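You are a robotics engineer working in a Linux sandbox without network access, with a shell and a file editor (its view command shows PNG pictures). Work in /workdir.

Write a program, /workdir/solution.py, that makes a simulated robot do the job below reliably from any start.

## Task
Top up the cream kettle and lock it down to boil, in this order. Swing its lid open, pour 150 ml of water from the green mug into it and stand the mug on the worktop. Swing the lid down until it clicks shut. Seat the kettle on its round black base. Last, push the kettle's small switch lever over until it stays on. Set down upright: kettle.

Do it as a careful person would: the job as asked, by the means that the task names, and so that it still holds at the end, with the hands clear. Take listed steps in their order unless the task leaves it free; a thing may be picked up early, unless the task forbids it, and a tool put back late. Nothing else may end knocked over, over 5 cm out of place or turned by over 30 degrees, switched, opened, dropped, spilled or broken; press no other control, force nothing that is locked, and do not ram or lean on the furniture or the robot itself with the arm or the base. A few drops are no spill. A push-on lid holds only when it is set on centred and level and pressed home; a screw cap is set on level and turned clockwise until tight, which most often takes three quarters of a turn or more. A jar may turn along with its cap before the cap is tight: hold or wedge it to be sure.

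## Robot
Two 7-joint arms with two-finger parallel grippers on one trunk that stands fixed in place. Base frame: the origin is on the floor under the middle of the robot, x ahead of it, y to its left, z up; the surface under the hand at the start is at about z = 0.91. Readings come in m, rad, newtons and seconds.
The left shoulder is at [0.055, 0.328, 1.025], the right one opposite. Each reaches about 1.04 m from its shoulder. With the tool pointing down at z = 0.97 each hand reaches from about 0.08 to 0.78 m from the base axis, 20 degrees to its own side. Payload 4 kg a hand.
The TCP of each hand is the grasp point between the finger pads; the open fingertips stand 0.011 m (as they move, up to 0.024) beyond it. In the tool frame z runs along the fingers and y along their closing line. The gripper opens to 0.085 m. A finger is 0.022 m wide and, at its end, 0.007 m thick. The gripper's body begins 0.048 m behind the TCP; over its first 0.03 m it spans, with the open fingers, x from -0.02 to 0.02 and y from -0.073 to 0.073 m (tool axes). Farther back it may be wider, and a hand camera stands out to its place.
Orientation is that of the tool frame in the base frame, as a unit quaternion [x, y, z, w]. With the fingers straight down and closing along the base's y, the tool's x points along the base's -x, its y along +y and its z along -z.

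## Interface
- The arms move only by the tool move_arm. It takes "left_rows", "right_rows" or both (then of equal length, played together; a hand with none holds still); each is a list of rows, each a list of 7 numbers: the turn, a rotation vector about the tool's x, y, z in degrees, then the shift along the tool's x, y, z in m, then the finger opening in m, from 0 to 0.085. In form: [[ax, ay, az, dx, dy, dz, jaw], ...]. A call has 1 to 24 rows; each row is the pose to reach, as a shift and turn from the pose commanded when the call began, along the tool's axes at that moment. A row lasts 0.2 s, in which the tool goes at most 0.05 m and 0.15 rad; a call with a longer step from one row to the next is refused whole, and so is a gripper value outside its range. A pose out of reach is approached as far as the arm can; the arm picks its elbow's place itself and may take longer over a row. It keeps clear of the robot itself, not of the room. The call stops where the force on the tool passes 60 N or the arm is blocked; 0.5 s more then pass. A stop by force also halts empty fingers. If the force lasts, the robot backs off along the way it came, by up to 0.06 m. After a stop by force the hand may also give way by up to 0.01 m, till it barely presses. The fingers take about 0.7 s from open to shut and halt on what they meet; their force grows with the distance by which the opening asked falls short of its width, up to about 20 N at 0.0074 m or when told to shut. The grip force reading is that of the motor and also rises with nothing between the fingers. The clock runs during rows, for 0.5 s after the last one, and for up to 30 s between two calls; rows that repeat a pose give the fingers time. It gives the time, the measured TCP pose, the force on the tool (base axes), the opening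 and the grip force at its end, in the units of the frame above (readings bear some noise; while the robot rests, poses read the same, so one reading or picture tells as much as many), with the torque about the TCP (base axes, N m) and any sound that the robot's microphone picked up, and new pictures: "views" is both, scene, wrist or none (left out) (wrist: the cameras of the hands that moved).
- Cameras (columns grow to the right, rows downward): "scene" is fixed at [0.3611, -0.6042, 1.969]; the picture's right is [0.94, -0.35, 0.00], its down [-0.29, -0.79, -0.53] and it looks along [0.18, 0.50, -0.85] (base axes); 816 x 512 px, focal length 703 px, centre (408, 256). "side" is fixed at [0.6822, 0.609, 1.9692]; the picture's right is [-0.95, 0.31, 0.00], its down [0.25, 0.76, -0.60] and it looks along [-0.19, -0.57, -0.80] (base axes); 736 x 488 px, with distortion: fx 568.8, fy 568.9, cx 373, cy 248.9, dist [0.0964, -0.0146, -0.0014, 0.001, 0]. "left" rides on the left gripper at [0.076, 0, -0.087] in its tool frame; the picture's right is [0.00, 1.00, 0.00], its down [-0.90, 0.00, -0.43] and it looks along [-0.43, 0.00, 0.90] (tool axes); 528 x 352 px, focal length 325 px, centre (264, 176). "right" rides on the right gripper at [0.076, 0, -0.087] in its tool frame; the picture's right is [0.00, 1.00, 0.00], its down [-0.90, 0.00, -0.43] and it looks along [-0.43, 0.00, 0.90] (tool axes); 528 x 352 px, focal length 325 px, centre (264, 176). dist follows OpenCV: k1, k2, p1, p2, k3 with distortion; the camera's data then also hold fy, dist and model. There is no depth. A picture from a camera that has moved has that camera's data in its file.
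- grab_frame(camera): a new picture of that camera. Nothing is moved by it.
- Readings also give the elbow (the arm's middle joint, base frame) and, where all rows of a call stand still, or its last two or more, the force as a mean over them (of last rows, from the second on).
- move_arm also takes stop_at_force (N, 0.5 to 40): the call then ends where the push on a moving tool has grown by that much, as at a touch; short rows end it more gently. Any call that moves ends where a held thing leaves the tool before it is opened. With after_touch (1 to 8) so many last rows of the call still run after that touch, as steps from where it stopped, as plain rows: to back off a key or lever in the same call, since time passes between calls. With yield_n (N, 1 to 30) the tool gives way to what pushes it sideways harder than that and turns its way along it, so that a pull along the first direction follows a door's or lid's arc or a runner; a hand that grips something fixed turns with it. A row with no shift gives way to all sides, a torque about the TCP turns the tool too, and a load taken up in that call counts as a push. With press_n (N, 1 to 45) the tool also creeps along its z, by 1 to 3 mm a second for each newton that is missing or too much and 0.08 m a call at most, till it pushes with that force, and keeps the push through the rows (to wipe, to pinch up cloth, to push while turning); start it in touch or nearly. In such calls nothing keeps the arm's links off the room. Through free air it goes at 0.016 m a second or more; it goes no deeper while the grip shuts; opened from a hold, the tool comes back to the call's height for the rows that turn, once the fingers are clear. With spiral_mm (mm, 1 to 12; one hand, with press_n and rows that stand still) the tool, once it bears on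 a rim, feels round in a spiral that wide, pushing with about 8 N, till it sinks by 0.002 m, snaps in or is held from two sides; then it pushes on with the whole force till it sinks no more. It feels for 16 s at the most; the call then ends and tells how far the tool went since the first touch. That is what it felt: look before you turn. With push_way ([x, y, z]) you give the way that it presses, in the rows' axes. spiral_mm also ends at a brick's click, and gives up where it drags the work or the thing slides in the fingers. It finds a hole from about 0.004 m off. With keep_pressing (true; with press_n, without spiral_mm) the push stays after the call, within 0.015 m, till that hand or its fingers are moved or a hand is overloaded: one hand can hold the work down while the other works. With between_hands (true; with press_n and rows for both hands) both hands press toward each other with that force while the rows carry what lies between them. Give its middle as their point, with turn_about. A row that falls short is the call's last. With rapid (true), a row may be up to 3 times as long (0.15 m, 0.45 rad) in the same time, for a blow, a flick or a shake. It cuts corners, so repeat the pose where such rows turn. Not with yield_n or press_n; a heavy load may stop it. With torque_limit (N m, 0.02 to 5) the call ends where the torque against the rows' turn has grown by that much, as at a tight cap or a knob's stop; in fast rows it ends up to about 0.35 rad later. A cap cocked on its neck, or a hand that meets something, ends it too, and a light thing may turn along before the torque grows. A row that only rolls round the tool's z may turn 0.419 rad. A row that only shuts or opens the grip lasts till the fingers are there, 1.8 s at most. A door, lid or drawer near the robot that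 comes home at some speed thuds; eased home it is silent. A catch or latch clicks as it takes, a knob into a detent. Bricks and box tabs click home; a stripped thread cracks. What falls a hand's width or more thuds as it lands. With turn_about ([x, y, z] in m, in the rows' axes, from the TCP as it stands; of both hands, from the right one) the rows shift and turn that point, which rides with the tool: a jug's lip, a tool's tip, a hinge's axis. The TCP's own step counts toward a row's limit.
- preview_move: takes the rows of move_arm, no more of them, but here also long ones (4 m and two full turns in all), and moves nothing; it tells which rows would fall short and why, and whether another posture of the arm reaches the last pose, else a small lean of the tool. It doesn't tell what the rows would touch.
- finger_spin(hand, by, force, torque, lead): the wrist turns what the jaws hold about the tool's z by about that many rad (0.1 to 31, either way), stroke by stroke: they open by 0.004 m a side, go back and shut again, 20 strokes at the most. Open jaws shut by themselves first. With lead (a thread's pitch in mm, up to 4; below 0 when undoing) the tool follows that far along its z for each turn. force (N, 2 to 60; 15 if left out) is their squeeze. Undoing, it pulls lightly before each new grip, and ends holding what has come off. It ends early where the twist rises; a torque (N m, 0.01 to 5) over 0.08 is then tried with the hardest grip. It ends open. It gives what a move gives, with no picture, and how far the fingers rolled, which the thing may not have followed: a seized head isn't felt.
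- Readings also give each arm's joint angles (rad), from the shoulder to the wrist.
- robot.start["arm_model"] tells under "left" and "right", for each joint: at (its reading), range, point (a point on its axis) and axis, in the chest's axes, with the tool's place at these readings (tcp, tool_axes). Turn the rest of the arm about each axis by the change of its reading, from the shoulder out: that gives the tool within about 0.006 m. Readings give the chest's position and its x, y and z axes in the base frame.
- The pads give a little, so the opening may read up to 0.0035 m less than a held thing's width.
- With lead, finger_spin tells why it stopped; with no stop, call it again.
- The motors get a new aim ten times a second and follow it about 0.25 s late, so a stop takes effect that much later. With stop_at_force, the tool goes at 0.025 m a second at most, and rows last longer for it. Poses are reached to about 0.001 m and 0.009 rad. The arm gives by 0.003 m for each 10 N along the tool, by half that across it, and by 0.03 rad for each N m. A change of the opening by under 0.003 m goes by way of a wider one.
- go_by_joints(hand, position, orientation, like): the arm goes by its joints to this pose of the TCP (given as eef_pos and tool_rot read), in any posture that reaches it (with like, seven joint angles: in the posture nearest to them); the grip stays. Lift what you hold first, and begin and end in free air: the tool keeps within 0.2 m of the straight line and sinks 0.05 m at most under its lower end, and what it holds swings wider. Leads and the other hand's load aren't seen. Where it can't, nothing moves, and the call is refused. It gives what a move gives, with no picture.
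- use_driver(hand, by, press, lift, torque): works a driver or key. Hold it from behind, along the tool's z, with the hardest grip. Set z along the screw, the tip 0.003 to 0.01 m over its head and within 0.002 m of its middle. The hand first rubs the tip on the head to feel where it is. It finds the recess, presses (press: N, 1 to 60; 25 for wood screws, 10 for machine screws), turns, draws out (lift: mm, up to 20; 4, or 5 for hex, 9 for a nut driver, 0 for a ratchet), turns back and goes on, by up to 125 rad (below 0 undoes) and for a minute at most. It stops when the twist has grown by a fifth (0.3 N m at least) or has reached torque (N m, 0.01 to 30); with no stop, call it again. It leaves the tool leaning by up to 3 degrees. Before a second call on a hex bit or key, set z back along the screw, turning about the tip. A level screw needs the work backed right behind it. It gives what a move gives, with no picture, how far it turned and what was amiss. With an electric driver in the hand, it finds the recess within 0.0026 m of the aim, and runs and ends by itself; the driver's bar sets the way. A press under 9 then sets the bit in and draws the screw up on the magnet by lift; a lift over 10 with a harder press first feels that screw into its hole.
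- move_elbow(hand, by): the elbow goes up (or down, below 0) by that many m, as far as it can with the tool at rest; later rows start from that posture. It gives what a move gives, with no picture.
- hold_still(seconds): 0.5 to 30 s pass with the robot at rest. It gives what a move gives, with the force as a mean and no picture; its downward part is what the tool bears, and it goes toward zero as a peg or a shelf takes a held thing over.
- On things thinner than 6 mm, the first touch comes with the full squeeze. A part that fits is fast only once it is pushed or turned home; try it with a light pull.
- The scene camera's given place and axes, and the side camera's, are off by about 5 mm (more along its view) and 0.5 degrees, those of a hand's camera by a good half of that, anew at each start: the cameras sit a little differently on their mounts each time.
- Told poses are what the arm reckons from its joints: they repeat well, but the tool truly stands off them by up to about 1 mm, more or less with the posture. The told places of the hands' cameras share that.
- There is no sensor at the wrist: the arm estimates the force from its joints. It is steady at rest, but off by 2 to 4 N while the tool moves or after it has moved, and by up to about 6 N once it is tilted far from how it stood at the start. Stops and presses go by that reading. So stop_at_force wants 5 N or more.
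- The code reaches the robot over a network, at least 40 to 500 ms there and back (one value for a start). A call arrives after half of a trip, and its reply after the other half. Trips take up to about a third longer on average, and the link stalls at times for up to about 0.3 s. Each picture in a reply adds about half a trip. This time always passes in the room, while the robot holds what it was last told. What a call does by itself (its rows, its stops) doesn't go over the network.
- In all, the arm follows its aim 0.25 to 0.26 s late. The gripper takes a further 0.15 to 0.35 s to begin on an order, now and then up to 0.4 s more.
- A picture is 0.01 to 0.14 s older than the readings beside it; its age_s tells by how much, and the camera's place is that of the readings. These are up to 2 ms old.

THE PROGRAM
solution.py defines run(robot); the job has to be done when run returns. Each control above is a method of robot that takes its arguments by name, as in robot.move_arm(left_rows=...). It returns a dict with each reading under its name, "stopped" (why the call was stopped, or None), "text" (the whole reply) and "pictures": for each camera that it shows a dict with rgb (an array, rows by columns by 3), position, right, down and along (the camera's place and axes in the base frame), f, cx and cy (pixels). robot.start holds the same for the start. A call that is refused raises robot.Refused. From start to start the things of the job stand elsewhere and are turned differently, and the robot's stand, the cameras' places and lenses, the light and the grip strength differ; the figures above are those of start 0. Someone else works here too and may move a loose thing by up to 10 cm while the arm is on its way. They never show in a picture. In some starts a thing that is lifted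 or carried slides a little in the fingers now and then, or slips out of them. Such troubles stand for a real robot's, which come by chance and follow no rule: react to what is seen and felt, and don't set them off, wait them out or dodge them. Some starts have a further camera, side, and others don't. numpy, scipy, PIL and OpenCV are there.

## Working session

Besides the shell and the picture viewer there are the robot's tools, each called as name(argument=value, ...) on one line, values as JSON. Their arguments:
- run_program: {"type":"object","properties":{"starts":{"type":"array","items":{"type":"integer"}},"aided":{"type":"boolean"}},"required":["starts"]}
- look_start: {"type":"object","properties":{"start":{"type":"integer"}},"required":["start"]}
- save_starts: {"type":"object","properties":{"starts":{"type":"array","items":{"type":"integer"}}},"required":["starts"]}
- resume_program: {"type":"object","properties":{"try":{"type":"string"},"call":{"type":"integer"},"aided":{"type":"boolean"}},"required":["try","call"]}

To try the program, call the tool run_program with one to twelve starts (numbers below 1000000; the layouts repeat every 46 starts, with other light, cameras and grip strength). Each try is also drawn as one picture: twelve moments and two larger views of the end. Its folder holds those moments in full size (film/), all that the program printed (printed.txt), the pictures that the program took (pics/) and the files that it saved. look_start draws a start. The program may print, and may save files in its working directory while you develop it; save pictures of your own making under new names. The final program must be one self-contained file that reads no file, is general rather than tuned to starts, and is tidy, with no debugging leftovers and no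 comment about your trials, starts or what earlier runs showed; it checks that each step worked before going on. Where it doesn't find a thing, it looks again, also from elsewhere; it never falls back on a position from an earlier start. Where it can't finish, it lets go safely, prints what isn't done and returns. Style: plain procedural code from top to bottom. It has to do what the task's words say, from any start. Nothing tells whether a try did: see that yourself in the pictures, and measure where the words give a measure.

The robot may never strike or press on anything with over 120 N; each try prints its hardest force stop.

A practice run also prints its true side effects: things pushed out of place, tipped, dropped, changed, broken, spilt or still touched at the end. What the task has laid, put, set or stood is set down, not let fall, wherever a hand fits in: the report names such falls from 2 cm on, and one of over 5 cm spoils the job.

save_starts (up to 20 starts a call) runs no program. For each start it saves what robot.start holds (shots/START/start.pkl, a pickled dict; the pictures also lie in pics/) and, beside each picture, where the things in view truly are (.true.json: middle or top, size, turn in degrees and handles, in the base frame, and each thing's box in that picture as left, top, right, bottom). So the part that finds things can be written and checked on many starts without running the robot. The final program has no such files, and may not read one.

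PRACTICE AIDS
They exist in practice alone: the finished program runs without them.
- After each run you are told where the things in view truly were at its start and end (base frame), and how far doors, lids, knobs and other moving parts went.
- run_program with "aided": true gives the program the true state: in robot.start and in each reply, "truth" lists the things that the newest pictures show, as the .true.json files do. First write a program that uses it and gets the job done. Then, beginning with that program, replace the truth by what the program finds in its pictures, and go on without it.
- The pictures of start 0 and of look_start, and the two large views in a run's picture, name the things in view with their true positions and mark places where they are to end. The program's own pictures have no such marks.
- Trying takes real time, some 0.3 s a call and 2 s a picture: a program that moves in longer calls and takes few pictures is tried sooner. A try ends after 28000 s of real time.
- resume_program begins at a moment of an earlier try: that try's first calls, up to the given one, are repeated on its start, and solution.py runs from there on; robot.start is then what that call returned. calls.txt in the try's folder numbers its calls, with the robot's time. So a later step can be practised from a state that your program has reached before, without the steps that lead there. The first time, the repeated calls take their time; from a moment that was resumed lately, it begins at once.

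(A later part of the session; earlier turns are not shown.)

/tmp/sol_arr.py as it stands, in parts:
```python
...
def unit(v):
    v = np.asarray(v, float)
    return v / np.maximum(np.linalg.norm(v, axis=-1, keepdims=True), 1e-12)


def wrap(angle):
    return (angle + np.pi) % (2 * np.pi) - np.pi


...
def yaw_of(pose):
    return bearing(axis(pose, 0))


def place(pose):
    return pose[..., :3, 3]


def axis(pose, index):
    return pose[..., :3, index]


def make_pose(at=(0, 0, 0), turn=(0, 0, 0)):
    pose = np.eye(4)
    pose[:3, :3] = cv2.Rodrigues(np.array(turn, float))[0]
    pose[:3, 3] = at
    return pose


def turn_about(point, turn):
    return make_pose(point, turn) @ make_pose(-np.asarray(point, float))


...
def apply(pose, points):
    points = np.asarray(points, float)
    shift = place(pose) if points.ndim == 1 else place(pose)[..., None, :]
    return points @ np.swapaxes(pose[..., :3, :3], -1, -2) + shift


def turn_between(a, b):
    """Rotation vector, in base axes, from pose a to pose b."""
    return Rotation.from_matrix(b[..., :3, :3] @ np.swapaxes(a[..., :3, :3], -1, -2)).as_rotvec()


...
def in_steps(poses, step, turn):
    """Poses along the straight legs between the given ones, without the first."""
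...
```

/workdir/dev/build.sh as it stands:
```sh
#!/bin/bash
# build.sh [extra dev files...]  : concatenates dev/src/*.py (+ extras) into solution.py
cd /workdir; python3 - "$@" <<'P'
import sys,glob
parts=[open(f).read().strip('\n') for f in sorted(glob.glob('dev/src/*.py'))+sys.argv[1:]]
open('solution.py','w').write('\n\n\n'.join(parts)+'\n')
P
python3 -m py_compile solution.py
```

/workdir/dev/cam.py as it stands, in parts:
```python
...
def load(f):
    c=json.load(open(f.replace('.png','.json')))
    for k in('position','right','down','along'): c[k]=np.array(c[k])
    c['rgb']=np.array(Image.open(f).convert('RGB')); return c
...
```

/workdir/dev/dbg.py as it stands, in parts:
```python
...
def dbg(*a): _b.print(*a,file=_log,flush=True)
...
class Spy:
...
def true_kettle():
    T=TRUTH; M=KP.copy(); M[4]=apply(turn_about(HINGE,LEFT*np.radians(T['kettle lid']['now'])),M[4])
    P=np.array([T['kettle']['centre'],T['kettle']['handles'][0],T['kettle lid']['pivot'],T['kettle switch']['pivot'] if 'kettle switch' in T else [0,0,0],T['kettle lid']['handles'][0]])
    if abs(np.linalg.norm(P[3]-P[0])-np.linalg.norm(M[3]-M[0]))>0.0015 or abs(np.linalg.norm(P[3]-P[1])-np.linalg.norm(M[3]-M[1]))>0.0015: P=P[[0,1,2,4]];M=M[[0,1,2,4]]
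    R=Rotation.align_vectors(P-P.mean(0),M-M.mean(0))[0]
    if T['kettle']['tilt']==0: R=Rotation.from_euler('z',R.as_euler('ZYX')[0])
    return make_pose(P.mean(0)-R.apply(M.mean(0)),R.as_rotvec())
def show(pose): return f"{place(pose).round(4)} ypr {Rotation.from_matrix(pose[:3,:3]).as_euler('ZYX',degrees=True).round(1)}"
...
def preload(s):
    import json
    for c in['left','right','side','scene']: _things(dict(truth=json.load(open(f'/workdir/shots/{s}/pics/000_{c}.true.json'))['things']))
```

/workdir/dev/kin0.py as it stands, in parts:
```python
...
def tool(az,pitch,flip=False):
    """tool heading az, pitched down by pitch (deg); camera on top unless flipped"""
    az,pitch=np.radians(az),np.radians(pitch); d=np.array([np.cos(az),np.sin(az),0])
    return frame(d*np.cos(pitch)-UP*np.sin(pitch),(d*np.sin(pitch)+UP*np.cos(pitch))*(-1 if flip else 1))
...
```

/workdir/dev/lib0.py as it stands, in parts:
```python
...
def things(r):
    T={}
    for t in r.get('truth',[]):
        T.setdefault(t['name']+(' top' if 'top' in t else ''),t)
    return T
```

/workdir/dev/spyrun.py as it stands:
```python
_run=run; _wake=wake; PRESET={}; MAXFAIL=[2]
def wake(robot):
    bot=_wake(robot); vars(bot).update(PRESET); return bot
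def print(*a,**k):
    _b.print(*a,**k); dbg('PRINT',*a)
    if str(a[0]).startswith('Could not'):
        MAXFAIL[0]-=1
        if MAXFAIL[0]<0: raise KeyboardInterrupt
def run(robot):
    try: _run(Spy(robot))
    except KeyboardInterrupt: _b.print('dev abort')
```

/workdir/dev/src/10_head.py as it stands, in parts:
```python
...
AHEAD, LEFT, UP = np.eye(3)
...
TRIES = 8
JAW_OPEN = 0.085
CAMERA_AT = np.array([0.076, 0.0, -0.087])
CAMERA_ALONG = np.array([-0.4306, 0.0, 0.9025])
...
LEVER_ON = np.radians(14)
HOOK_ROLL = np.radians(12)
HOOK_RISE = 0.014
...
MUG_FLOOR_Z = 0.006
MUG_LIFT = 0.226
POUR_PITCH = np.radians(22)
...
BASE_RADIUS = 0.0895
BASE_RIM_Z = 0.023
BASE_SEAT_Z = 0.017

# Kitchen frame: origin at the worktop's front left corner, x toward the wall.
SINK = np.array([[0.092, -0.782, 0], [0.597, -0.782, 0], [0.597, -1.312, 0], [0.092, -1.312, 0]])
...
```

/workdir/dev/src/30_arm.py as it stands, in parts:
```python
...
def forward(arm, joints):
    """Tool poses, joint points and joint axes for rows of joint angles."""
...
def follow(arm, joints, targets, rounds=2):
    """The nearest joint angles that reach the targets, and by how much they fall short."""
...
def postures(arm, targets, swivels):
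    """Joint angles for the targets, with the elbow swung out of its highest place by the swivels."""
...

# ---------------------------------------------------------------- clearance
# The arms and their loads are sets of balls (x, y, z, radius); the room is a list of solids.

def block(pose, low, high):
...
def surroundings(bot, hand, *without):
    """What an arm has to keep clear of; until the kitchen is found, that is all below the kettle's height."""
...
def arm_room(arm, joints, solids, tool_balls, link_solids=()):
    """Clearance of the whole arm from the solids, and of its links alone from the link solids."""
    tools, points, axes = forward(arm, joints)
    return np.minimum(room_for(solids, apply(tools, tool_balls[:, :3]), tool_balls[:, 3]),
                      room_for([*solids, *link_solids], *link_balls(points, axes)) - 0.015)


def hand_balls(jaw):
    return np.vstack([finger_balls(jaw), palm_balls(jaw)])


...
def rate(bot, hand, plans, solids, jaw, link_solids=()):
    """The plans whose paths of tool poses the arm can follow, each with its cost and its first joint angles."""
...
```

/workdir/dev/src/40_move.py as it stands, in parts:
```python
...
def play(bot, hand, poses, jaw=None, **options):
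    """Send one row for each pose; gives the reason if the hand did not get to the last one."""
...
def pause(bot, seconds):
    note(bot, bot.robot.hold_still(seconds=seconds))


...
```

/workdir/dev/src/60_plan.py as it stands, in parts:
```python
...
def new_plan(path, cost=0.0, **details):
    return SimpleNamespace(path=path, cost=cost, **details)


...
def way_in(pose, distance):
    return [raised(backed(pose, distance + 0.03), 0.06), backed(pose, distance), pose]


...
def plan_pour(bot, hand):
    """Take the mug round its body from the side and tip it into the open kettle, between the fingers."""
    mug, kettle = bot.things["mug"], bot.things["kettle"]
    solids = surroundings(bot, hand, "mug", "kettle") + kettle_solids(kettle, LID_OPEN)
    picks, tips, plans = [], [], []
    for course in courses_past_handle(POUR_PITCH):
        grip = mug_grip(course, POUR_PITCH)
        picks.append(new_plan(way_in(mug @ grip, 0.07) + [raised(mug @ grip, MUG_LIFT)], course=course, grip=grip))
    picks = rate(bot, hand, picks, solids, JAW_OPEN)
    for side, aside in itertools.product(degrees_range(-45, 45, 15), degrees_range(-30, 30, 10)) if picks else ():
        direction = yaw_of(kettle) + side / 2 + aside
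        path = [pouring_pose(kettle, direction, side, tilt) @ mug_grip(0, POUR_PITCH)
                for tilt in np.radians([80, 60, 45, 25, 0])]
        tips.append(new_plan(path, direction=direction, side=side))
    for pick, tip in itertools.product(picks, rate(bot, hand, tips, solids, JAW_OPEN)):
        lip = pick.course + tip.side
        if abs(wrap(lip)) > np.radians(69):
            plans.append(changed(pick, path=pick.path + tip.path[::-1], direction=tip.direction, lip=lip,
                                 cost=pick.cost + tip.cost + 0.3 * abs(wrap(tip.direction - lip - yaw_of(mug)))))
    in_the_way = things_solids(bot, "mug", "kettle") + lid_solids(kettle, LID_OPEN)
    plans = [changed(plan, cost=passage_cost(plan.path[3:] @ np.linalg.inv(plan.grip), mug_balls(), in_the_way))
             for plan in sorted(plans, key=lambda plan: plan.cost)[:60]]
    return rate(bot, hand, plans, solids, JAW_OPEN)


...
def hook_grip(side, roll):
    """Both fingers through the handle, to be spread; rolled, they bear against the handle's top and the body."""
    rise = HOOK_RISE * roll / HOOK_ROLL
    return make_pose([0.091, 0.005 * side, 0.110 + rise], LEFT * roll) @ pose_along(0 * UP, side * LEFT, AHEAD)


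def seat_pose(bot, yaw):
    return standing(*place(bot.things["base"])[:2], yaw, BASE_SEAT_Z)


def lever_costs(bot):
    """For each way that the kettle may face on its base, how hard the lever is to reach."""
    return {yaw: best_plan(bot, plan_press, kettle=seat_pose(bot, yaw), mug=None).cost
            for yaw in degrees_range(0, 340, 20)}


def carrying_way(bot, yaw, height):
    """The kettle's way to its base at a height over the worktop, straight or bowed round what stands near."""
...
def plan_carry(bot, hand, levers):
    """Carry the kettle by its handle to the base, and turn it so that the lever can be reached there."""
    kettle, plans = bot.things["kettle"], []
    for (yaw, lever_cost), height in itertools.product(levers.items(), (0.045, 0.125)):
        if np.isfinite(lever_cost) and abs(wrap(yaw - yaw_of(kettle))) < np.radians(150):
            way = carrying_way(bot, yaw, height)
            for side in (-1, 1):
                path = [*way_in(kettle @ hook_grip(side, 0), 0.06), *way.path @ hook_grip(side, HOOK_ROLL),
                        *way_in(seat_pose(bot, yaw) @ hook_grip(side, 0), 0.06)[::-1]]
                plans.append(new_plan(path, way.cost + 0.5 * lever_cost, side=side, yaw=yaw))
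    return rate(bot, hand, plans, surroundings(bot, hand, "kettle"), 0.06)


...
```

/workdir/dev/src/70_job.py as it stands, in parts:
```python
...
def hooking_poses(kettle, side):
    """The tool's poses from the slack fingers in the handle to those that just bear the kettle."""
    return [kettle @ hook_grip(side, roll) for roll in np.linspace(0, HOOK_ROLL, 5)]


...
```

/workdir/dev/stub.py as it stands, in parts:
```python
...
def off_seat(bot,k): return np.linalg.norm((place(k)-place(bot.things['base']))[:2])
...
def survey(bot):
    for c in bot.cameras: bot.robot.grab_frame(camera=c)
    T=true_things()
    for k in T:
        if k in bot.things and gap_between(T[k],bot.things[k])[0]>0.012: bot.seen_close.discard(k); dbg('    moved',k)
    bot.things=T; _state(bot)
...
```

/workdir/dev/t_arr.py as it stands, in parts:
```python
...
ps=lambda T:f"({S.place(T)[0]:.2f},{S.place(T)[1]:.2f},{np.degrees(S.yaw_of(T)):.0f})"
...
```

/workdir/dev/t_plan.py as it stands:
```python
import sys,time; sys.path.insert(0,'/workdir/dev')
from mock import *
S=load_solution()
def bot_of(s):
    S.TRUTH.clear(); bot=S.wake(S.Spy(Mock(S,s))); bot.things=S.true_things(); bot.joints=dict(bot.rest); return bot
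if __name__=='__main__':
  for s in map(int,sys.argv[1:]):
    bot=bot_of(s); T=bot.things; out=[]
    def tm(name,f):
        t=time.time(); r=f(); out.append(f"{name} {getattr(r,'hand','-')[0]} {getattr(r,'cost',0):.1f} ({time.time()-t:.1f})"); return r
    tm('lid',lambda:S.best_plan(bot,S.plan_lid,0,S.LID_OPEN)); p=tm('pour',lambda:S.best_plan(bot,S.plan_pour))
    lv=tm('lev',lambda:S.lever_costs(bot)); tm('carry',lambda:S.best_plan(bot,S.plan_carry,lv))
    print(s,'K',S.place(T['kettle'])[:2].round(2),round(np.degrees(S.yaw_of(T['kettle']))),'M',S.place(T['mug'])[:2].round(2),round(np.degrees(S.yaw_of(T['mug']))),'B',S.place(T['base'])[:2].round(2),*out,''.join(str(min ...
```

resume_program(try="013_start13", call=115, aided=true)

```text
start 13: the program ran to its end; ended at 327 s after 18 calls; force stops 0; side effects: kettle is still touched; picture: runs/015_start13/film.png
truly, at the start (base frame, m): kettle lid middle [0.623, -0.276, 1.109], turned to -0.0 degrees (shut 0.0, open 82.0); mug middle [0.447, 0.22, 0.957], turned 132.0 degrees; kettle middle [0.613, -0.302, 1.008], turned -111.0 degrees; left kitchen unit worktop top [0.588, -0.097, 0.91], turned -90.0 degrees; kettle base top [0.642, 0.0, 0.927], turned -64.0 degrees; kettle switch middle [0.514, -0.29, 0.932], turned to -0.0 degrees (shut 0.0, open 14.0); microwave power dial middle [0.41, 0.427, 1.044], turned to 180.0 degrees (shut 0.0, open 180.0); microwave timer dial middle [0.41, 0.427, 0.947], turned to 0.0 degrees (shut 0.0, open 300.0); microwave door middle [0.438, 0.656, 0.991], turned to 0.0 degrees (shut 0.0, open 100.0)
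truly, at the end (base frame, m): kettle lid middle [0.633, -0.278, 1.109], turned to -0.0 degrees (shut 0.0, open 82.0); mug middle [0.544, 0.192, 0.957], turned 39.0 degrees; kettle middle [0.621, -0.304, 1.008], turned -114.0 degrees; left kitchen unit worktop top [0.588, -0.097, 0.91], turned -90.0 degrees; kettle base top [0.642, 0.0, 0.927], turned -64.0 degrees; kettle switch middle [0.523, -0.287, 0.932], turned to 0.0 degrees (shut 0.0, open 14.0); pepper mill middle [0.798, -0.11, 1.0], turned 90.0 degrees; plug middle [0.822, -0.58, 0.926], turned -90.0 degrees; kettle base cord middle [0.724, -0.015, 0.966]; kettle base middle [0.642, 0.0, 0.921], turned 116.0 degrees; kettle base plug middle [0.888, -0.02, 1.08], turned -90.0 degrees
truly, parts that move: kettle lid turns from 0 (shut) to 82 (open) degrees: -0 at the start, -0 to -0 on the way, -0 at the end; kettle switch turns from 0 (shut) to 14 (open) degrees: -0 at the start, -0 to -0 on the way, 0 at the end; microwave power dial turns from 0 (shut) to 180 (open) degrees: 180 at the start, 180 to 180 on the way, 180 at the end; microwave timer dial turns from 0 (shut) to 300 (open) degrees: 0 at the start, 0 to 0 on the way, 0 at the end; microwave door turns from 0 (shut) to 100 (open) degrees: 0 at the start, 0 to 0 on the way, 0 at the end
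```

```bash
cd /workdir; sed -e 's/ q \[[^]]*\]//' runs/015*/log.txt | tr -s ' ' | sed -z 's/\n err/ err/g' | sed 's/; the commanded pose is now the measured one//; s/mo go l \[[^,]*,[^,]*,//' | cut -c1-260
```

```text
 K [ 0.6238 -0.2713 0.91 ] ypr [-109.9 0. 0. ] lid -0.0 sw 0.0 M [0.544, 0.192, 0.957] 39.0 0
A
 #1 279.7 (2)  1.0205] F [-2.0, 0.1, 1.5] T [0.26, 0.14, 0.1] w 0.085 0.0 err [ 0. -0.0001 0.0005] [ 0.002 -0. 0.002] K [ 0.6238 -0.2713 0.91 ] ypr [-109.9 0. 0. ]
 #2 280.9 (3)  1.0208] F [-0.2, -1.3, -1.9] T [0.24, 0.17, 0.29] w 0.0846 0.0 err [ 0.0002 0.0006 -0.0027] [ 0. -0.001 -0.004] K [ 0.6238 -0.2713 0.91 ] ypr [-109.9 0. 0. ]
 #3 282.2 (5)  1.0244] F [0.4, 0.7, -5.2] T [0.17, 0.14, 0.08] w 0.085 0.0 err [ 0.0006 0.0003 -0.0026] [-0.007 0.007 -0.005] K [ 0.6233 -0.2722 0.91 ] ypr [-109.3 0. 0. ]
 #4 283.4 (7)  1.0267] F [0.8, 0.1, -8.4] T [-0.27, 0.22, 0.07] w 0.085 0.1 err [-0.001 -0.0005 -0.0038] [-0.013 0.008 -0.005] K [ 0.6234 -0.2723 0.91 ] ypr [-109.9 0. 0. ]
 #5 284.7 (9)  1.027] F [-0.6, -1.9, -7.1] T [-0.78, 0.52, 0.18] w 0.0846 0.1 err [ 0.0001 -0.0008 -0.007 ] [-0.025 0.009 -0.004] K [ 0.6263 -0.27 0.9118] ypr [-110.6 1.5 -0.4]
 #6 285.8 (11)  1.027] F [0.1, -2.1, -6.9] T [-0.62, 0.74, 0.2] w 0.0846 0.0 err [ 0. -0.0005 -0.012 ] [-0.021 0.008 -0.003] K [ 0.6264 -0.2698 0.9121] ypr [-110.6 1.6 -0.3]
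 #7 287.1 (13)  1.0269] F [0.3, -2.0, -7.7] T [-0.75, 0.44, 0.22] w 0.0846 0.0 err [-0.0002 -0.0003 -0.0171] [-0.015 0.009 -0.003] K [ 0.6262 -0.2681 0.9124] ypr [-110.5 2. -0.6]
 #8 289.9 (17)  1.0273] F [1.0, -1.1, -4.8] T [-0.67, 0.35, 0.12] w 0.0846 0.1 stopped in row 7 (left hand): the arm was blocked (hand on something outside) err [ 0.0017 -0.0019 -0.0517] [-0.007 0.025 -0.004] K [ 0.6267 -0.2693 0.9131] ypr [-110.4 2. -1.2]
 #9 295.7 (26)  1.0262] F [1.5, -1.0, -5.9] T [-0.69, 0.29, 0.12] w 0.0846 0.1 stopped in row 23 (left hand): the arm was blocked (hand on something outside) err [ 0.0037 -0.0107 -0.1128] [ 0.093 0.057 -0.004] K [ 0.6253 -0.2674 0.9204] ypr [-110.3 6.7 -4.5]
 #10 299.3 (33)  1.0269] F [0.5, 0.4, -6.3] T [-0.66, 0.11, -0.11] w 0.0846 0.1 stopped in row 11 (left hand): the arm was blocked (hand on something outside) err [-0.0005 -0.0038 -0.0521] [ 0.033 0.028 -0.003] K [ 0.6249 -0.2674 0.9153] ypr [-109.9 4.1 -1.4]
 #11 302.2 (37)  1.0202] F [-0.1, -0.7, 1.5] T [0.16, 0.28, 0.05] w 0.085 0.0 err [-0.001 0.0003 0.0002] [ 0.029 -0.002 -0.001] K [ 0.6249 -0.272 0.91 ] ypr [-110.1 0. 0. ]
B
 #12 306.3 (43)  1.024] F [0.14, -1.03, -7.77] T [-0.83, 0.42, 0.1] w 0.0854 0.0 err [-0.0011 -0.001 -0.02 ] [0.017 0.014 0. ] K [ 0.6298 -0.2661 0.9157] ypr [-111.7 4.3 -0.8]
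 #13 310.1 (48)  1.0201] F [-1.2, -1.7, 4.2] T [0.33, 0.4, 0.4] w 0.0846 0.1 err [-0.0011 0.0007 0.0001] [ 0.025 -0.003 0.001] K [ 0.6265 -0.2725 0.91 ] ypr [-110.4 0. 0. ]
C
 #14 315.0 (55)  1.0241] F [-0.5, 0.1, -4.4] T [-0.62, 0.23, 0.08] w 0.0854 0.1 stopped in row 18 (left hand): the arm was blocked (hand on something outside) err [ 0.0004 -0.0036 -0.0549] [0.031 0.03 0.001] K [ 0.6319 -0.2684 0.9167] ypr [-113.8 4.6 -2.3]
 #15 318.1 (60)  1.02] F [-0.2, -0.6, 2.8] T [0.24, 0.36, 0.2] w 0.085 0.0 err [0.0003 0.0006 0. ] [ 0.028 -0.008 0.001] K [ 0.6307 -0.2742 0.91 ] ypr [-112.9 0. 0. ]
D
 #16 320.8 (64)  1.023] F [-0.2, -1.4, -8.4] T [-0.95, 0.48, 0.15] w 0.0854 0.0 err [-0.001 -0.0001 -0.011 ] [ 0.004 0.008 -0.001] K [ 0.6356 -0.2684 0.9149] ypr [-115. 3.9 -0.7]
 #17 323.9 (69)  1.0242] F [0.1, 0.4, -5.7] T [-0.71, 0.31, -0.01] w 0.0854 0.1 stopped in row 9 (left hand): the arm was blocked (hand on something outside) err [ 0.0003 -0.0035 -0.0548] [ 0.026 0.027 -0.001] K [ 0.6328 -0.2687 0.9156] ypr [-112.3 4.4 -1. ]
 #18 327.0 (74)  1.0199] F [0.7, -0.6, 1.7] T [0.19, 0.23, 0.15] w 0.085 0.0 err [-0.0001 0.0009 -0.0001] [ 0.027 -0.009 0. ] K [ 0.6337 -0.2747 0.91 ] ypr [-113.5 0. 0. ]
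```

```bash
cd /workdir; cat > dev/e7.py <<'E'
preload(13)
def run(robot):
    bot=wake(Spy(robot)); survey(bot); h='left'; K=bot.things['kettle']; side=int(np.sign(axis(bot.tool[h],2)@axis(K,1))); bot.jaw[h]=JAW_OPEN
    def go(poses,speed=0.025,spin=0.15,rep=0,**k):
        r=play(bot,h,in_steps([bot.aim[h],*poses],0.2*speed,0.2*spin)+[poses[-1]]*rep,**k)
        dbg('      err',(place(bot.tool[h])-place(poses[-1])).round(4),turn_between(poses[-1],bot.tool[h]).round(3),'K',show(true_kettle())); return r
    d=unit([0.569,-0.6,0]); at=lambda s,z=0: make_pose(d*s+UP*z)@K
    go([at(-0.14)@hook_grip(side,0)],speed=0.04) if 0 else None
    go(hooking_poses(K,side)); G=hook_grip(side,HOOK_ROLL)
    dbg('IN')
    for s in np.arange(-0.02,-0.161,-0.02): go([at(s,0.008)@G])
    go([at(-0.16,0.02)@G]); pause(bot,1)
    dbg('OUT')
    for s in np.arange(-0.13,0.1,0.03): go([at(s,0.02)@G])
E
dev/build.sh dev/dbg.py dev/stub.py dev/e7.py
```

```text
(no output)
```

resume_program(try="013_start13", call=115, aided=true)

```text
start 13: the program ran to its end; ended at 316 s after 19 calls; force stops 0; side effects: kettle is still touched; picture: runs/016_start13/film.png
truly, at the start (base frame, m): kettle lid middle [0.623, -0.276, 1.109], turned to -0.0 degrees (shut 0.0, open 82.0); mug middle [0.447, 0.22, 0.957], turned 132.0 degrees; kettle middle [0.613, -0.302, 1.008], turned -111.0 degrees; left kitchen unit worktop top [0.588, -0.097, 0.91], turned -90.0 degrees; kettle base top [0.642, 0.0, 0.927], turned -64.0 degrees; kettle switch middle [0.514, -0.29, 0.932], turned to -0.0 degrees (shut 0.0, open 14.0); microwave power dial middle [0.41, 0.427, 1.044], turned to 180.0 degrees (shut 0.0, open 180.0); microwave timer dial middle [0.41, 0.427,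 0.947], turned to 0.0 degrees (shut 0.0, open 300.0); microwave door middle [0.438, 0.656, 0.991], turned to 0.0 degrees (shut 0.0, open 100.0)
truly, at the end (base frame, m): kettle lid middle [0.68, -0.337, 1.112], turned to -0.0 degrees (shut 0.0, open 82.0); mug middle [0.544, 0.192, 0.957], turned 39.0 degrees; kettle middle [0.67, -0.358, 1.01], turned -110.0 degrees; left kitchen unit worktop top [0.588, -0.097, 0.91], turned -90.0 degrees; kettle base top [0.642, 0.0, 0.927], turned -64.0 degrees; kettle switch middle [0.571, -0.344, 0.934], turned to 0.0 degrees (shut 0.0, open 14.0); plug middle [0.822, -0.58, 0.926], turned -90.0 degrees; pepper mill middle [0.798, -0.11, 1.0], turned 90.0 degrees; tap spout middle [0.75, -0.77, 1.182], turned to 0.0 degrees (shut 0.0, open 60.0); kettle base cord middle [0.724, -0.015, 0.966]; kettle base middle [0.642, 0.0, 0.921], turned 116.0 degrees
truly, parts that move: kettle lid turns from 0 (shut) to 82 (open) degrees: -0 at the start, -0 to -0 on the way, -0 at the end; kettle switch turns from 0 (shut) to 14 (open) degrees: -0 at the start, -0 to -0 on the way, 0 at the end; microwave power dial turns from 0 (shut) to 180 (open) degrees: 180 at the start, 180 to 180 on the way, 180 at the end; microwave timer dial turns from 0 (shut) to 300 (open) degrees: 0 at the start, 0 to 0 on the way, 0 at the end; microwave door turns from 0 (shut) to 100 (open) degrees: 0 at the start, 0 to 0 on the way, 0 at the end; tap spout turns from 0 (shut) to 60 (open) degrees: 0 at the start, 0 to 0 on the way, 0 at the end
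```

```bash
cd /workdir; cat runs/016*/log.txt | tr -s ' ' | sed -z 's/\n err/ err/g' | sed 's/; the commanded pose is now the measured one//; s/mo go l \[[^]]*\]//; s/ w [0-9. ]*q/ q/' | cut -c1-260
```

```text
 K [ 0.6238 -0.2713 0.91 ] ypr [-109.9 0. 0. ] lid -0.0 sw 0.0 M [0.544, 0.192, 0.957] 39.0 0
 #1 281.3 (6)  F [-1.3, -1.6, -7.9] T [-0.7, 0.59, 0.2] q [1.2, 1.11, 0.08, 1.08, 2.03, 0.95, -0.61] err [-0.0011 -0.0007 -0.0085] [-0.022 0.009 -0.002] K [ 0.6252 -0.2693 0.9122] ypr [-110.3 1.8 -0.1]
IN
 #2 283.1 (10)  F [2.7, -1.9, -9.2] T [-0.78, 0.44, 0.17] q [1.22, 1.07, 0.08, 1.18, 2.05, 0.98, -0.66] err [ 0.0003 -0.0006 -0.0164] [-0.014 0.013 -0.003] K [ 0.6122 -0.2539 0.9125] ypr [-110.2 2.1 -0.4]
 #3 284.8 (14)  F [1.4, -2.2, -9.6] T [-0.62, 0.51, 0.35] q [1.23, 1.04, 0.08, 1.27, 2.07, 1.01, -0.71] err [-0.0002 -0.0001 -0.0162] [-0.014 0.011 -0.001] K [ 0.5982 -0.2389 0.9125] ypr [-110.2 2.1 -0.4]
 #4 286.4 (18)  F [0.8, -1.4, -12.2] T [-0.69, 0.49, 0.28] q [1.25, 1.0, 0.08, 1.36, 2.08, 1.04, -0.76] err [-0.0002 0.0003 -0.0154] [-0.016 0.013 -0.001] K [ 0.585 -0.2243 0.9125] ypr [-110.6 2. -0.3]
 #5 288.1 (22)  F [0.9, 0.7, -14.7] T [-0.79, 0.27, 0.03] q [1.26, 0.96, 0.08, 1.44, 2.1, 1.08, -0.8] err [-0.0002 -0.0001 -0.0113] [-0.019 0.011 -0.002] K [ 0.5715 -0.2112 0.9155] ypr [-111. 1.5 -0.3]
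 #6 289.7 (26)  F [0.1, -0.7, -12.6] T [-0.77, 0.57, 0.17] q [1.28, 0.93, 0.07, 1.51, 2.1, 1.11, -0.83] err [-0.0002 -0.0004 -0.0057] [-0.027 0.011 -0.001] K [ 0.5581 -0.1979 0.9206] ypr [-110.7 1.1 0. ]
 #7 291.6 (30)  F [0.2, -0.8, -14.1] T [-0.88, 0.35, 0.2] q [1.29, 0.9, 0.07, 1.59, 2.11, 1.15, -0.87] err [-0.0005 -0. -0.0057] [-0.027 0.011 -0.001] K [ 0.5433 -0.1829 0.9206] ypr [-110.9 1.3 -0.3]
 #8 293.2 (33)  F [0.8, -1.5, -13.5] T [-0.75, 0.34, 0.29] q [1.31, 0.87, 0.06, 1.66, 2.11, 1.18, -0.9] err [-0.0001 0.0004 -0.0056] [-0.029 0.009 -0.001] K [ 0.5306 -0.1684 0.9206] ypr [-111.1 1.2 -0.1]
 #9 295.1 (38)  F [1.5, -2.2, -12.8] T [-0.7, 0.45, 0.35] q [1.32, 0.85, 0.06, 1.72, 2.11, 1.22, -0.94] err [-0.0002 0.0002 -0.006 ] [-0.028 0.012 -0.003] K [ 0.5167 -0.1544 0.9201] ypr [-111. 1. 0.]
 #10 296.6 (42)  F [1.2, 0.7, -13.4] T [-0.84, 0.53, -0.04] q [1.32, 0.83, 0.05, 1.72, 2.1, 1.2, -0.91] err [ 0.0002 0. -0.005 ] [-0.029 0.009 -0.001] K [ 0.5171 -0.1539 0.9326] ypr [-110.7 1.1 0. ]
 #11 298.4 (45) ho pause l [0.4877, -0.2423, 1.0489] F [1.31, 0.31, -13.53] T [-0.82, 0.52, 0.05] q [1.32, 0.83, 0.05, 1.72, 2.1, 1.2, -0.91]
OUT
 #12 300.6 (50)  F [-1.3, -0.4, -14.3] T [-0.79, 0.35, 0.19] q [1.29, 0.87, 0.06, 1.62, 2.11, 1.15, -0.86] err [ 0.0006 0.0008 -0.0052] [-0.029 0.009 -0.001] K [ 0.5381 -0.1749 0.9326] ypr [-110.7 1.1 0. ]
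 #13 302.9 (56)  F [-0.5, -0.8, -12.6] T [-0.74, 0.65, 0.26] q [1.27, 0.91, 0.06, 1.51, 2.1, 1.1, -0.81] err [ 0.0003 0.0004 -0.0059] [-0.027 0.011 -0.001] K [ 0.5586 -0.1972 0.9317] ypr [-110.9 1.3 0. ]
 #14 305.0 (60)  F [-0.4, 0.3, -13.1] T [-0.88, 0.48, 0.13] q [1.25, 0.95, 0.07, 1.4, 2.09, 1.05, -0.75] err [ 0.001 0.0008 -0.0062] [-0.027 0.009 0.001] K [ 0.5796 -0.2186 0.9316] ypr [-111.1 1.2 -0.1]
 #15 307.2 (65)  F [-0.8, 0.4, -9.8] T [-0.63, 0.64, 0.05] q [1.23, 1.03, 0.07, 1.27, 2.06, 1.0, -0.69] err [ 0.0002 -0.0006 -0.0267] [-0.004 0.018 0.001] K [ 0.5984 -0.2379 0.9133] ypr [-110.3 2.4 -0.9]
 #16 309.3 (69)  F [-2.4, -0.2, -9.1] T [-0.7, 0.53, 0.27] q [1.21, 1.08, 0.07, 1.13, 2.03, 0.96, -0.6] err [ 0. 0.0004 -0.0267] [-0.001 0.017 0. ] K [ 0.6191 -0.2592 0.9134] ypr [-110.7 2.4 -0.9]
 #17 311.7 (74)  F [-2.0, 2.4, -7.5] T [-0.74, 0.2, 0.01] q [1.18, 1.15, 0.06, 0.98, 1.98, 0.91, -0.51] err [-0.0001 0.0005 -0.0264] [ 0.001 0.014 -0. ] K [ 0.639 -0.2812 0.9132] ypr [-110.7 2.3 -1. ]
 #18 314.0 (80)  F [-2.4, 0.7, -5.0] T [-0.63, 0.29, 0.2] q [1.16, 1.23, 0.05, 0.79, 1.92, 0.86, -0.38] err [-0.0001 0.0006 -0.0263] [0.001 0.016 0.002] K [ 0.6598 -0.3023 0.9134] ypr [-109.9 2.4 -0.8]
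 #19 316.0 (84)  F [-2.8, 1.1, -4.3] T [-0.51, 0.21, 0.24] q [1.13, 1.33, 0.02, 0.55, 1.83, 0.82, -0.2] err [-0.0002 0.001 -0.0264] [0.002 0.014 0.002] K [ 0.6799 -0.3235 0.9135] ypr [-110. 2.6 -0.9]
```

```bash
cd /workdir/dev; cat > t_tq.py <<'E'
from t_arr import *
import re
bot=bot_of(13); arm=bot.arm['left']
def own(arm,q):
    t,p,a=S.forward(arm,q); sh,el,wr,tcp=p[:,1],p[:,3],p[:,5],S.place(t)
    parts=[(1.163,sh+(el-sh)*0.237),(1.163,sh+(el-sh)*0.78),(0.93,el+(wr-el)*0.24),(0.678,el+(wr-el)*0.866),(0.678,wr+(tcp-wr)*0.147),(0.5,wr+(tcp-wr)*0.44),(1.05,wr+(tcp-wr)*0.72)]
    return np.array([sum(m*(np.cross(c-p[:,j],-9.81*S.UP)*a[:,j]).sum(1) for m,c in parts[max(0,j-1):]) for j in range(7)]).T,t,p,a
rows=[]
for l in open('/workdir/runs/016_start13/log.txt'):
    g=re.match(r' +#(\d+) .*F (\[[^]]*\]) T (\[[^]]*\]).* q (\[[^]]*\])',l)
    if g:
        F,T,q=[np.array(eval(x)) for x in g.groups()[1:]]; o,t,p,a=own(arm,q); F=S.UP*(F[2]-0.5); T=T-[0.27,0.14,0.14]
        ld=(np.cross(S.place(t)[0]-p[0,1],F)+T)@a[0,1]; rows.append((int(g[1]),o[0,1],ld)); print(g[1],o[0].round(1),ld.round(1),(o[0,1]+ld).round(1))
R=np.array([r for r in rows if r[0] in(1,2,3,4,5,15,16,17,18,19)]); print(np.polyfit(R[:,1],R[:,2],1))
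E
OMP_NUM_THREADS=1 python3 t_tq.py
```

```text
1 [ 0.  28.3 -2.3  9.8 -1.9 -2.3  0. ] 6.3 34.6
2 [ 0.  27.6 -2.4  9.5 -1.8 -2.5  0. ] 7.0 34.6
3 [ 0.  26.9 -2.4  9.1 -1.7 -2.6  0. ] 7.3 34.1
4 [ 0.  26.1 -2.3  8.7 -1.6 -2.7  0. ] 8.9 35.0
5 [ 0.  25.3 -2.3  8.4 -1.6 -2.7  0. ] 10.4 35.7
6 [ 0.  24.6 -2.2  8.1 -1.6 -2.8  0. ] 8.6 33.2
7 [ 0.  23.8 -2.2  7.7 -1.5 -2.8  0. ] 9.2 33.0
8 [ 0.  23.1 -2.1  7.4 -1.4 -2.9  0. ] 8.6 31.7
9 [ 0.  22.5 -2.1  7.  -1.4 -2.9  0. ] 7.9 30.4
10 [ 0.  22.4 -2.   7.2 -1.4 -2.9  0. ] 8.2 30.6
11 [ 0.  22.4 -2.   7.2 -1.4 -2.9  0. ] 8.3 30.7
12 [ 0.  23.4 -2.1  7.7 -1.5 -2.8  0. ] 9.3 32.8
13 [ 0.  24.5 -2.1  8.3 -1.6 -2.7  0. ] 8.7 33.3
14 [ 0.  25.6 -2.2  8.8 -1.7 -2.6  0. ] 9.3 34.9
15 [ 0.  26.8 -2.3  9.2 -1.7 -2.5  0. ] 7.5 34.3
16 [ 0.  27.9 -2.3  9.7 -1.9 -2.4  0. ] 7.2 35.1
17 [ 0.  29.  -2.2 10.2 -2.  -2.1  0. ] 5.9 35.0
18 [ 0.  30.2 -2.1 10.7 -2.1 -1.8  0. ] 4.1 34.4
19 [ 0.  31.3 -1.9 11.2 -2.2 -1.3  0. ] 3.8 35.1
[-1.0384 35.8606]
```

```bash
cd /workdir/dev; cat > t_tq2.py <<'E'
from t_arr import *
import itertools
def tau(arm,q,com,W=14.5):
    t,p,a=S.forward(arm,q); sh,el,wr,tcp=p[:,1],p[:,3],p[:,5],S.place(t)
    parts=[(1.163,sh+(el-sh)*0.237),(1.163,sh+(el-sh)*0.78),(0.93,el+(wr-el)*0.24),(0.678,el+(wr-el)*0.866),(0.678,wr+(tcp-wr)*0.147),(0.5,wr+(tcp-wr)*0.44),(1.05,wr+(tcp-wr)*0.72),(W/9.81,com)]
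    return np.abs(sum(m*(np.cross(c-sh,-9.81*S.UP)*a[:,1]).sum(1) for m,c in parts))
if __name__=='__main__':
  for s in map(int,sys.argv[1:]):
    bot=bot_of(s); T=bot.things; del T['mug']; out=[]; lv=S.lever_costs(bot)
    for skew in(0,20,40):
      best=[]
      for h in S.HANDS:
        arm=bot.arm[h]; so=S.surroundings(bot,h,'kettle')
        O=list(itertools.product([y for y in range(0,360,10) if np.isfinite(lv[np.radians(y//20*20)])],(-1,1),range(-90,91,15)))
        P=np.array([S.seat_pose(bot,np.radians(y))@S.turn_about([0.091,0,0],S.UP*np.radians(skew)*sd)@S.hook_grip(sd,S.HOOK_ROLL) for y,sd,sw in O])
        q,miss=S.follow(arm,S.postures(arm,P,np.radians([o[2] for o in O])),P,4)
        room=S.arm_room(arm,q,so,S.hand_balls(0.06)); com=np.array([S.apply(S.seat_pose(bot,np.radians(o[0])),[0.01,0,0]) for o in O]); tq=tau(arm,q,com)
        ok=(miss<0.002)&(room>0.012)
        best+=[(tq[i].round(1),h[0],*O[i],abs(q[i,5]).round(1)) for i in np.where(ok)[0]]
      out.append(' '.join(map(str,min(best)))+' |'+str(min([b for b in best if abs(b[4])<=30],default=[0])[0]))
    print(s,ps(T['base']),round(np.linalg.norm(S.place(T['base'])[:2]-[0.055,0.328]),2),*out,sep='   ')
E
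OMP_NUM_THREADS=1 python3 t_tq2.py 25 12 4 3 18 31 15 33 1 28 13
```

```text
25   (0.91,0.08,0)   0.89   35.4 l 240 1 90 1.0 |37.3   33.2 l 230 1 90 0.8 |35.8   31.4 l 220 1 90 0.6 |35.3
12   (0.90,0.15,0)   0.87   33.4 l 260 1 90 0.6 |36.3   31.5 l 240 1 90 0.7 |34.8   29.6 l 160 -1 90 0.3 |33.8
4   (0.83,0.06,0)   0.82   30.0 l 250 1 90 0.8 |33.2   27.8 l 140 -1 90 0.4 |31.7   25.4 l 140 -1 90 0.3 |29.8
3   (0.86,0.25,0)   0.81   29.2 l 270 1 90 0.6 |33.0   27.5 l 250 1 90 0.7 |31.6   26.0 l 230 1 90 0.8 |30.2
18   (0.81,0.08,0)   0.79   29.3 l 240 1 90 1.2 |31.6   25.7 l 140 -1 90 0.3 |30.1   23.9 l 140 -1 90 0.4 |28.2
31   (0.80,0.12,0)   0.77   27.0 l 260 1 90 0.7 |30.1   25.3 l 240 1 90 0.7 |29.4   23.5 l 160 -1 90 0.3 |28.0
15   (0.81,0.23,0)   0.77   26.8 l 270 1 90 0.6 |30.7   25.1 l 250 1 90 0.7 |29.2   23.7 l 230 1 90 0.8 |27.8
33   (0.80,0.27,0)   0.75   25.5 l 270 1 90 0.8 |29.5   24.0 l 250 1 90 0.8 |27.9   22.5 l 240 1 90 0.5 |26.7
1   (0.78,0.17,0)   0.74   25.4 l 260 1 90 0.8 |29.3   22.0 l 140 -1 90 0.0 |26.4   20.9 l 150 -1 90 0.3 |25.1
28   (0.71,0.07,0)   0.7   21.5 l 120 -1 90 0.2 |25.8   19.8 l 130 -1 90 0.1 |24.0   19.0 l 140 -1 75 0.4 |22.9
13   (0.64,0.00,0)   0.67   19.4 l 100 -1 75 0.3 |23.2   18.8 l 110 -1 75 0.6 |21.9   18.3 r 200 -1 75 0.2 |21.1
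```

```bash
cd /workdir/dev; grep "#2[4-9] .* r " ../runs/008_start20/log.txt | grep -o "q \[[^]]*\]"; grep -m3 "^ *#[0-9]* .*F" ../runs/008_start20/log.txt | cut -c1-150; python3 - <<'E'
import pickle,json
d=pickle.load(open('/workdir/shots/0/start.pkl','rb')); print(d['arm_model']['left'].keys(), [k for k in d.keys()])
E
```

```text
q [-0.75, 0.96, -0.72, 1.71, -1.27, 1.09, -2.01]
q [-0.76, 0.96, -0.72, 1.72, -1.27, 1.08, -1.93]
q [-0.76, 0.96, -0.72, 1.72, -1.27, 1.08, -1.93]
q [-0.84, 0.95, -0.69, 1.71, -1.19, 1.17, -1.96]
  #1 1.3 mo set_jaw r [0.3738, -0.336, 1.1294] F [-0.27, 0.09, 0.6] T [0.03, -0.05, -0.01] w 0.0505 0.1 q [-1.89, -0.33, -1.38, 1.57, -0.32, 1.63, -2.
  #2 5.2 go  r [0.5916, -0.261, 1.0882] F [0.1, -2.6, 3.9] T [-0.53, 0.1, 0.17] w 0.0505 0.1 dq 0.03 q [-0.92, 0.85, -0.7, 1.79, -1.26, 1.18, -2.27]
  #3 7.4 mo G_ r [0.6237, -0.1882, 1.0889] F [0.9, -2.3, 6.6] T [-0.82, 0.27, 0.13] w 0.0505 0.0 q [-0.77, 0.86, -0.73, 1.78, -1.39, 1.04, -2.21]
dict_keys(['at', 'range', 'point', 'axis', 'slides', 'tcp', 'tool_axes']) ['stopped', 'text', 't', 'left_eef_pos', 'left_tool_rot', 'left_ft_force', 'left_wrist_torque', 'left_gripper_width', 'left_finger_force', 'left_joint angles', 'left_elbow', 'right_eef_pos', 'right_tool_rot', 'right_ft_force', 'right_wrist_torque', 'right_gripper_width', 'right_finger_force', 'right_joint angles', 'right_elbow', 'chest position', 'chest axes', 'pictures', 'arm_model']
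```

```bash
cd /workdir; python3 - <<'P'
f='/workdir/dev/src/30_arm.py'; s=open(f).read()
s=s.replace('''

# ---------------------------------------------------------------- clearance''','''

def shoulder_strain(arm, tool, load_at, load_mass):
    """The share of the shoulder's torque that it takes to hold the arm out to a pose, with a load."""
    _, (points,), (axes,) = forward(arm, postures(arm, tool[None], np.zeros(1)))
    levers = np.array([points[3], points[5], place(tool), load_at]) - points[1]
    return abs(np.cross([1.98, 1.96, 1.08, load_mass] @ levers, 9.81 * UP) @ axes[1]) / SHOULDER_TORQUE


# ---------------------------------------------------------------- clearance''')
open(f,'w').write(s)
f='/workdir/dev/src/10_head.py'; s=open(f).read()
s=s.replace('CAMERA_AT =','SHOULDER_TORQUE = 34.8\nCAMERA_AT =').replace('HOOK_ROLL = np.radians(12)','KETTLE_MASS = 1.5\nHOOK_ROLL = np.radians(11)').replace('MUG_LIFT =','MUG_MASS = 0.46\nMUG_LIFT =')
open(f,'w').write(s)
f='/workdir/dev/src/60_plan.py'; s=open(f).read()
a=s.index('    kettle, plans = bot.things["kettle"], []\n    for (yaw, lever_cost)'); b=s.index('    return rate(bot, hand, plans, surroundings(bot, hand, "kettle"), 0.06)')
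s=s[:a]+'''    kettle, arm, plans = bot.things["kettle"], bot.arm[hand], []
    limit = 0.94 if off_seat(bot, kettle) > BASE_RADIUS else 1.2
    sides = [side for side in (-1, 1) if shoulder_strain(arm, kettle @ hook_grip(side, 0), place(kettle), KETTLE_MASS) < limit]
    for side, (yaw, lever_cost), height in itertools.product(sides, levers.items(), (CARRY_HEIGHT, 0.125)):
        seat, slack = seat_pose(bot, yaw), hook_grip(side, 0)
        if np.isfinite(lever_cost) and abs(wrap(yaw - yaw_of(kettle))) < np.radians(150):
            strain = shoulder_strain(arm, seat @ slack, place(seat), KETTLE_MASS)
            if strain < (1.2 if height == CARRY_HEIGHT else 0.92):
                way = carrying_way(bot, yaw, height)
                path = [*way_in(kettle @ slack, 0.06), *way.path @ hook_grip(side, HOOK_ROLL), *way_in(seat @ slack, 0.06)[::-1]]
                plans.append(new_plan(path, way.cost + 0.5 * lever_cost + 8 * max(0, strain - 0.92), side=side, yaw=yaw))
'''+s[b:]
s=s.replace('''        tips.append(new_plan(path, direction=direction, side=side))''','''        if shoulder_strain(bot.arm[hand], path[-1], place(path[-1]), MUG_MASS) < 0.94:
            tips.append(new_plan(path, direction=direction, side=side))''')
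open(f,'w').write(s)
f='/workdir/dev/src/10_head.py'; s=open(f).read()
s=s.replace('BASE_SEAT_Z = 0.017\n','BASE_SEAT_Z = 0.017\nCARRY_HEIGHT = 0.031\n')
open(f,'w').write(s)
P
cat > /tmp/p.py <<'E'
preload(13); PRESET.update(poured=150,clicks=1,plan=SimpleNamespace(hand='left',jaw=0.06),seen_close={'base'}); TRIES=3; MAXFAIL[0]=0
E
dev/build.sh dev/dbg.py dev/stub.py dev/spyrun.py /tmp/p.py; cd dev; export OMP_NUM_THREADS=1 OPENBLAS_NUM_THREADS=1; (timeout 570 python3 t_arr.py 25 12 13 3 > /tmp/a0.txt 2>&1 &  timeout 570 python3 t_arr.py 18 4 > /tmp/a1.txt 2>&1; wait); cat /tmp/a0.txt /tmp/a1.txt | sort -n
```

```text
3 K(0.49,-0.14,-86) M(0.51,0.10,154) B(0.86,0.25) Ml7.3 lid r1.0 pour r3.3 shut r1.0 Kr4.0(0.54,-0.09,-98) carry l3.6 press l0.8 16s
4 K(0.52,-0.25,66) M(0.59,0.25,-121) B(0.83,0.06) Ml8.0 Kr3.7 Kr2.4 lid r1.0 pour r3.5 shut r1.0 carry l3.1 press r0.5 51s
12 K(0.53,-0.13,-79) M(0.55,0.07,37) B(0.90,0.15) lid r1.1 pour r3.3 shut r1.0 Kr6.1(0.60,-0.14,-121) Kr6.0(0.60,-0.14,-121) Kr6.0(0.60,-0.14,-121) Kr6.0(0.60,-0.14,-121) carry l6.3 press l0.5 32s
13 K(0.62,-0.27,-111) M(0.46,0.21,132) B(0.64,0.00) Mr7.4 lid r1.0 pour r3.4 shut r1.0 Kr2.8(0.49,-0.14,-121) carry l2.3 press r0.7 23s
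18 K(0.81,-0.24,171) M(0.54,0.01,79) B(0.81,0.08) Kr2.8 lid r1.2 pour l3.7 shut r1.3 Kr6.2(0.65,-0.09,-121) Ml6.0(0.37,-0.26,79) carry l4.6 press r0.6 63s
25 K(0.50,-0.21,-67) M(0.44,0.27,15) B(0.91,0.08) Mr6.9 lid r1.0 pour r3.1 shut r1.1 Kr7.1(0.54,-0.14,-121) Kr6.9(0.54,-0.14,-121) Kr6.9(0.54,-0.14,-121) Kr6.9(0.54,-0.14,-121) carry XXXX 31s
```

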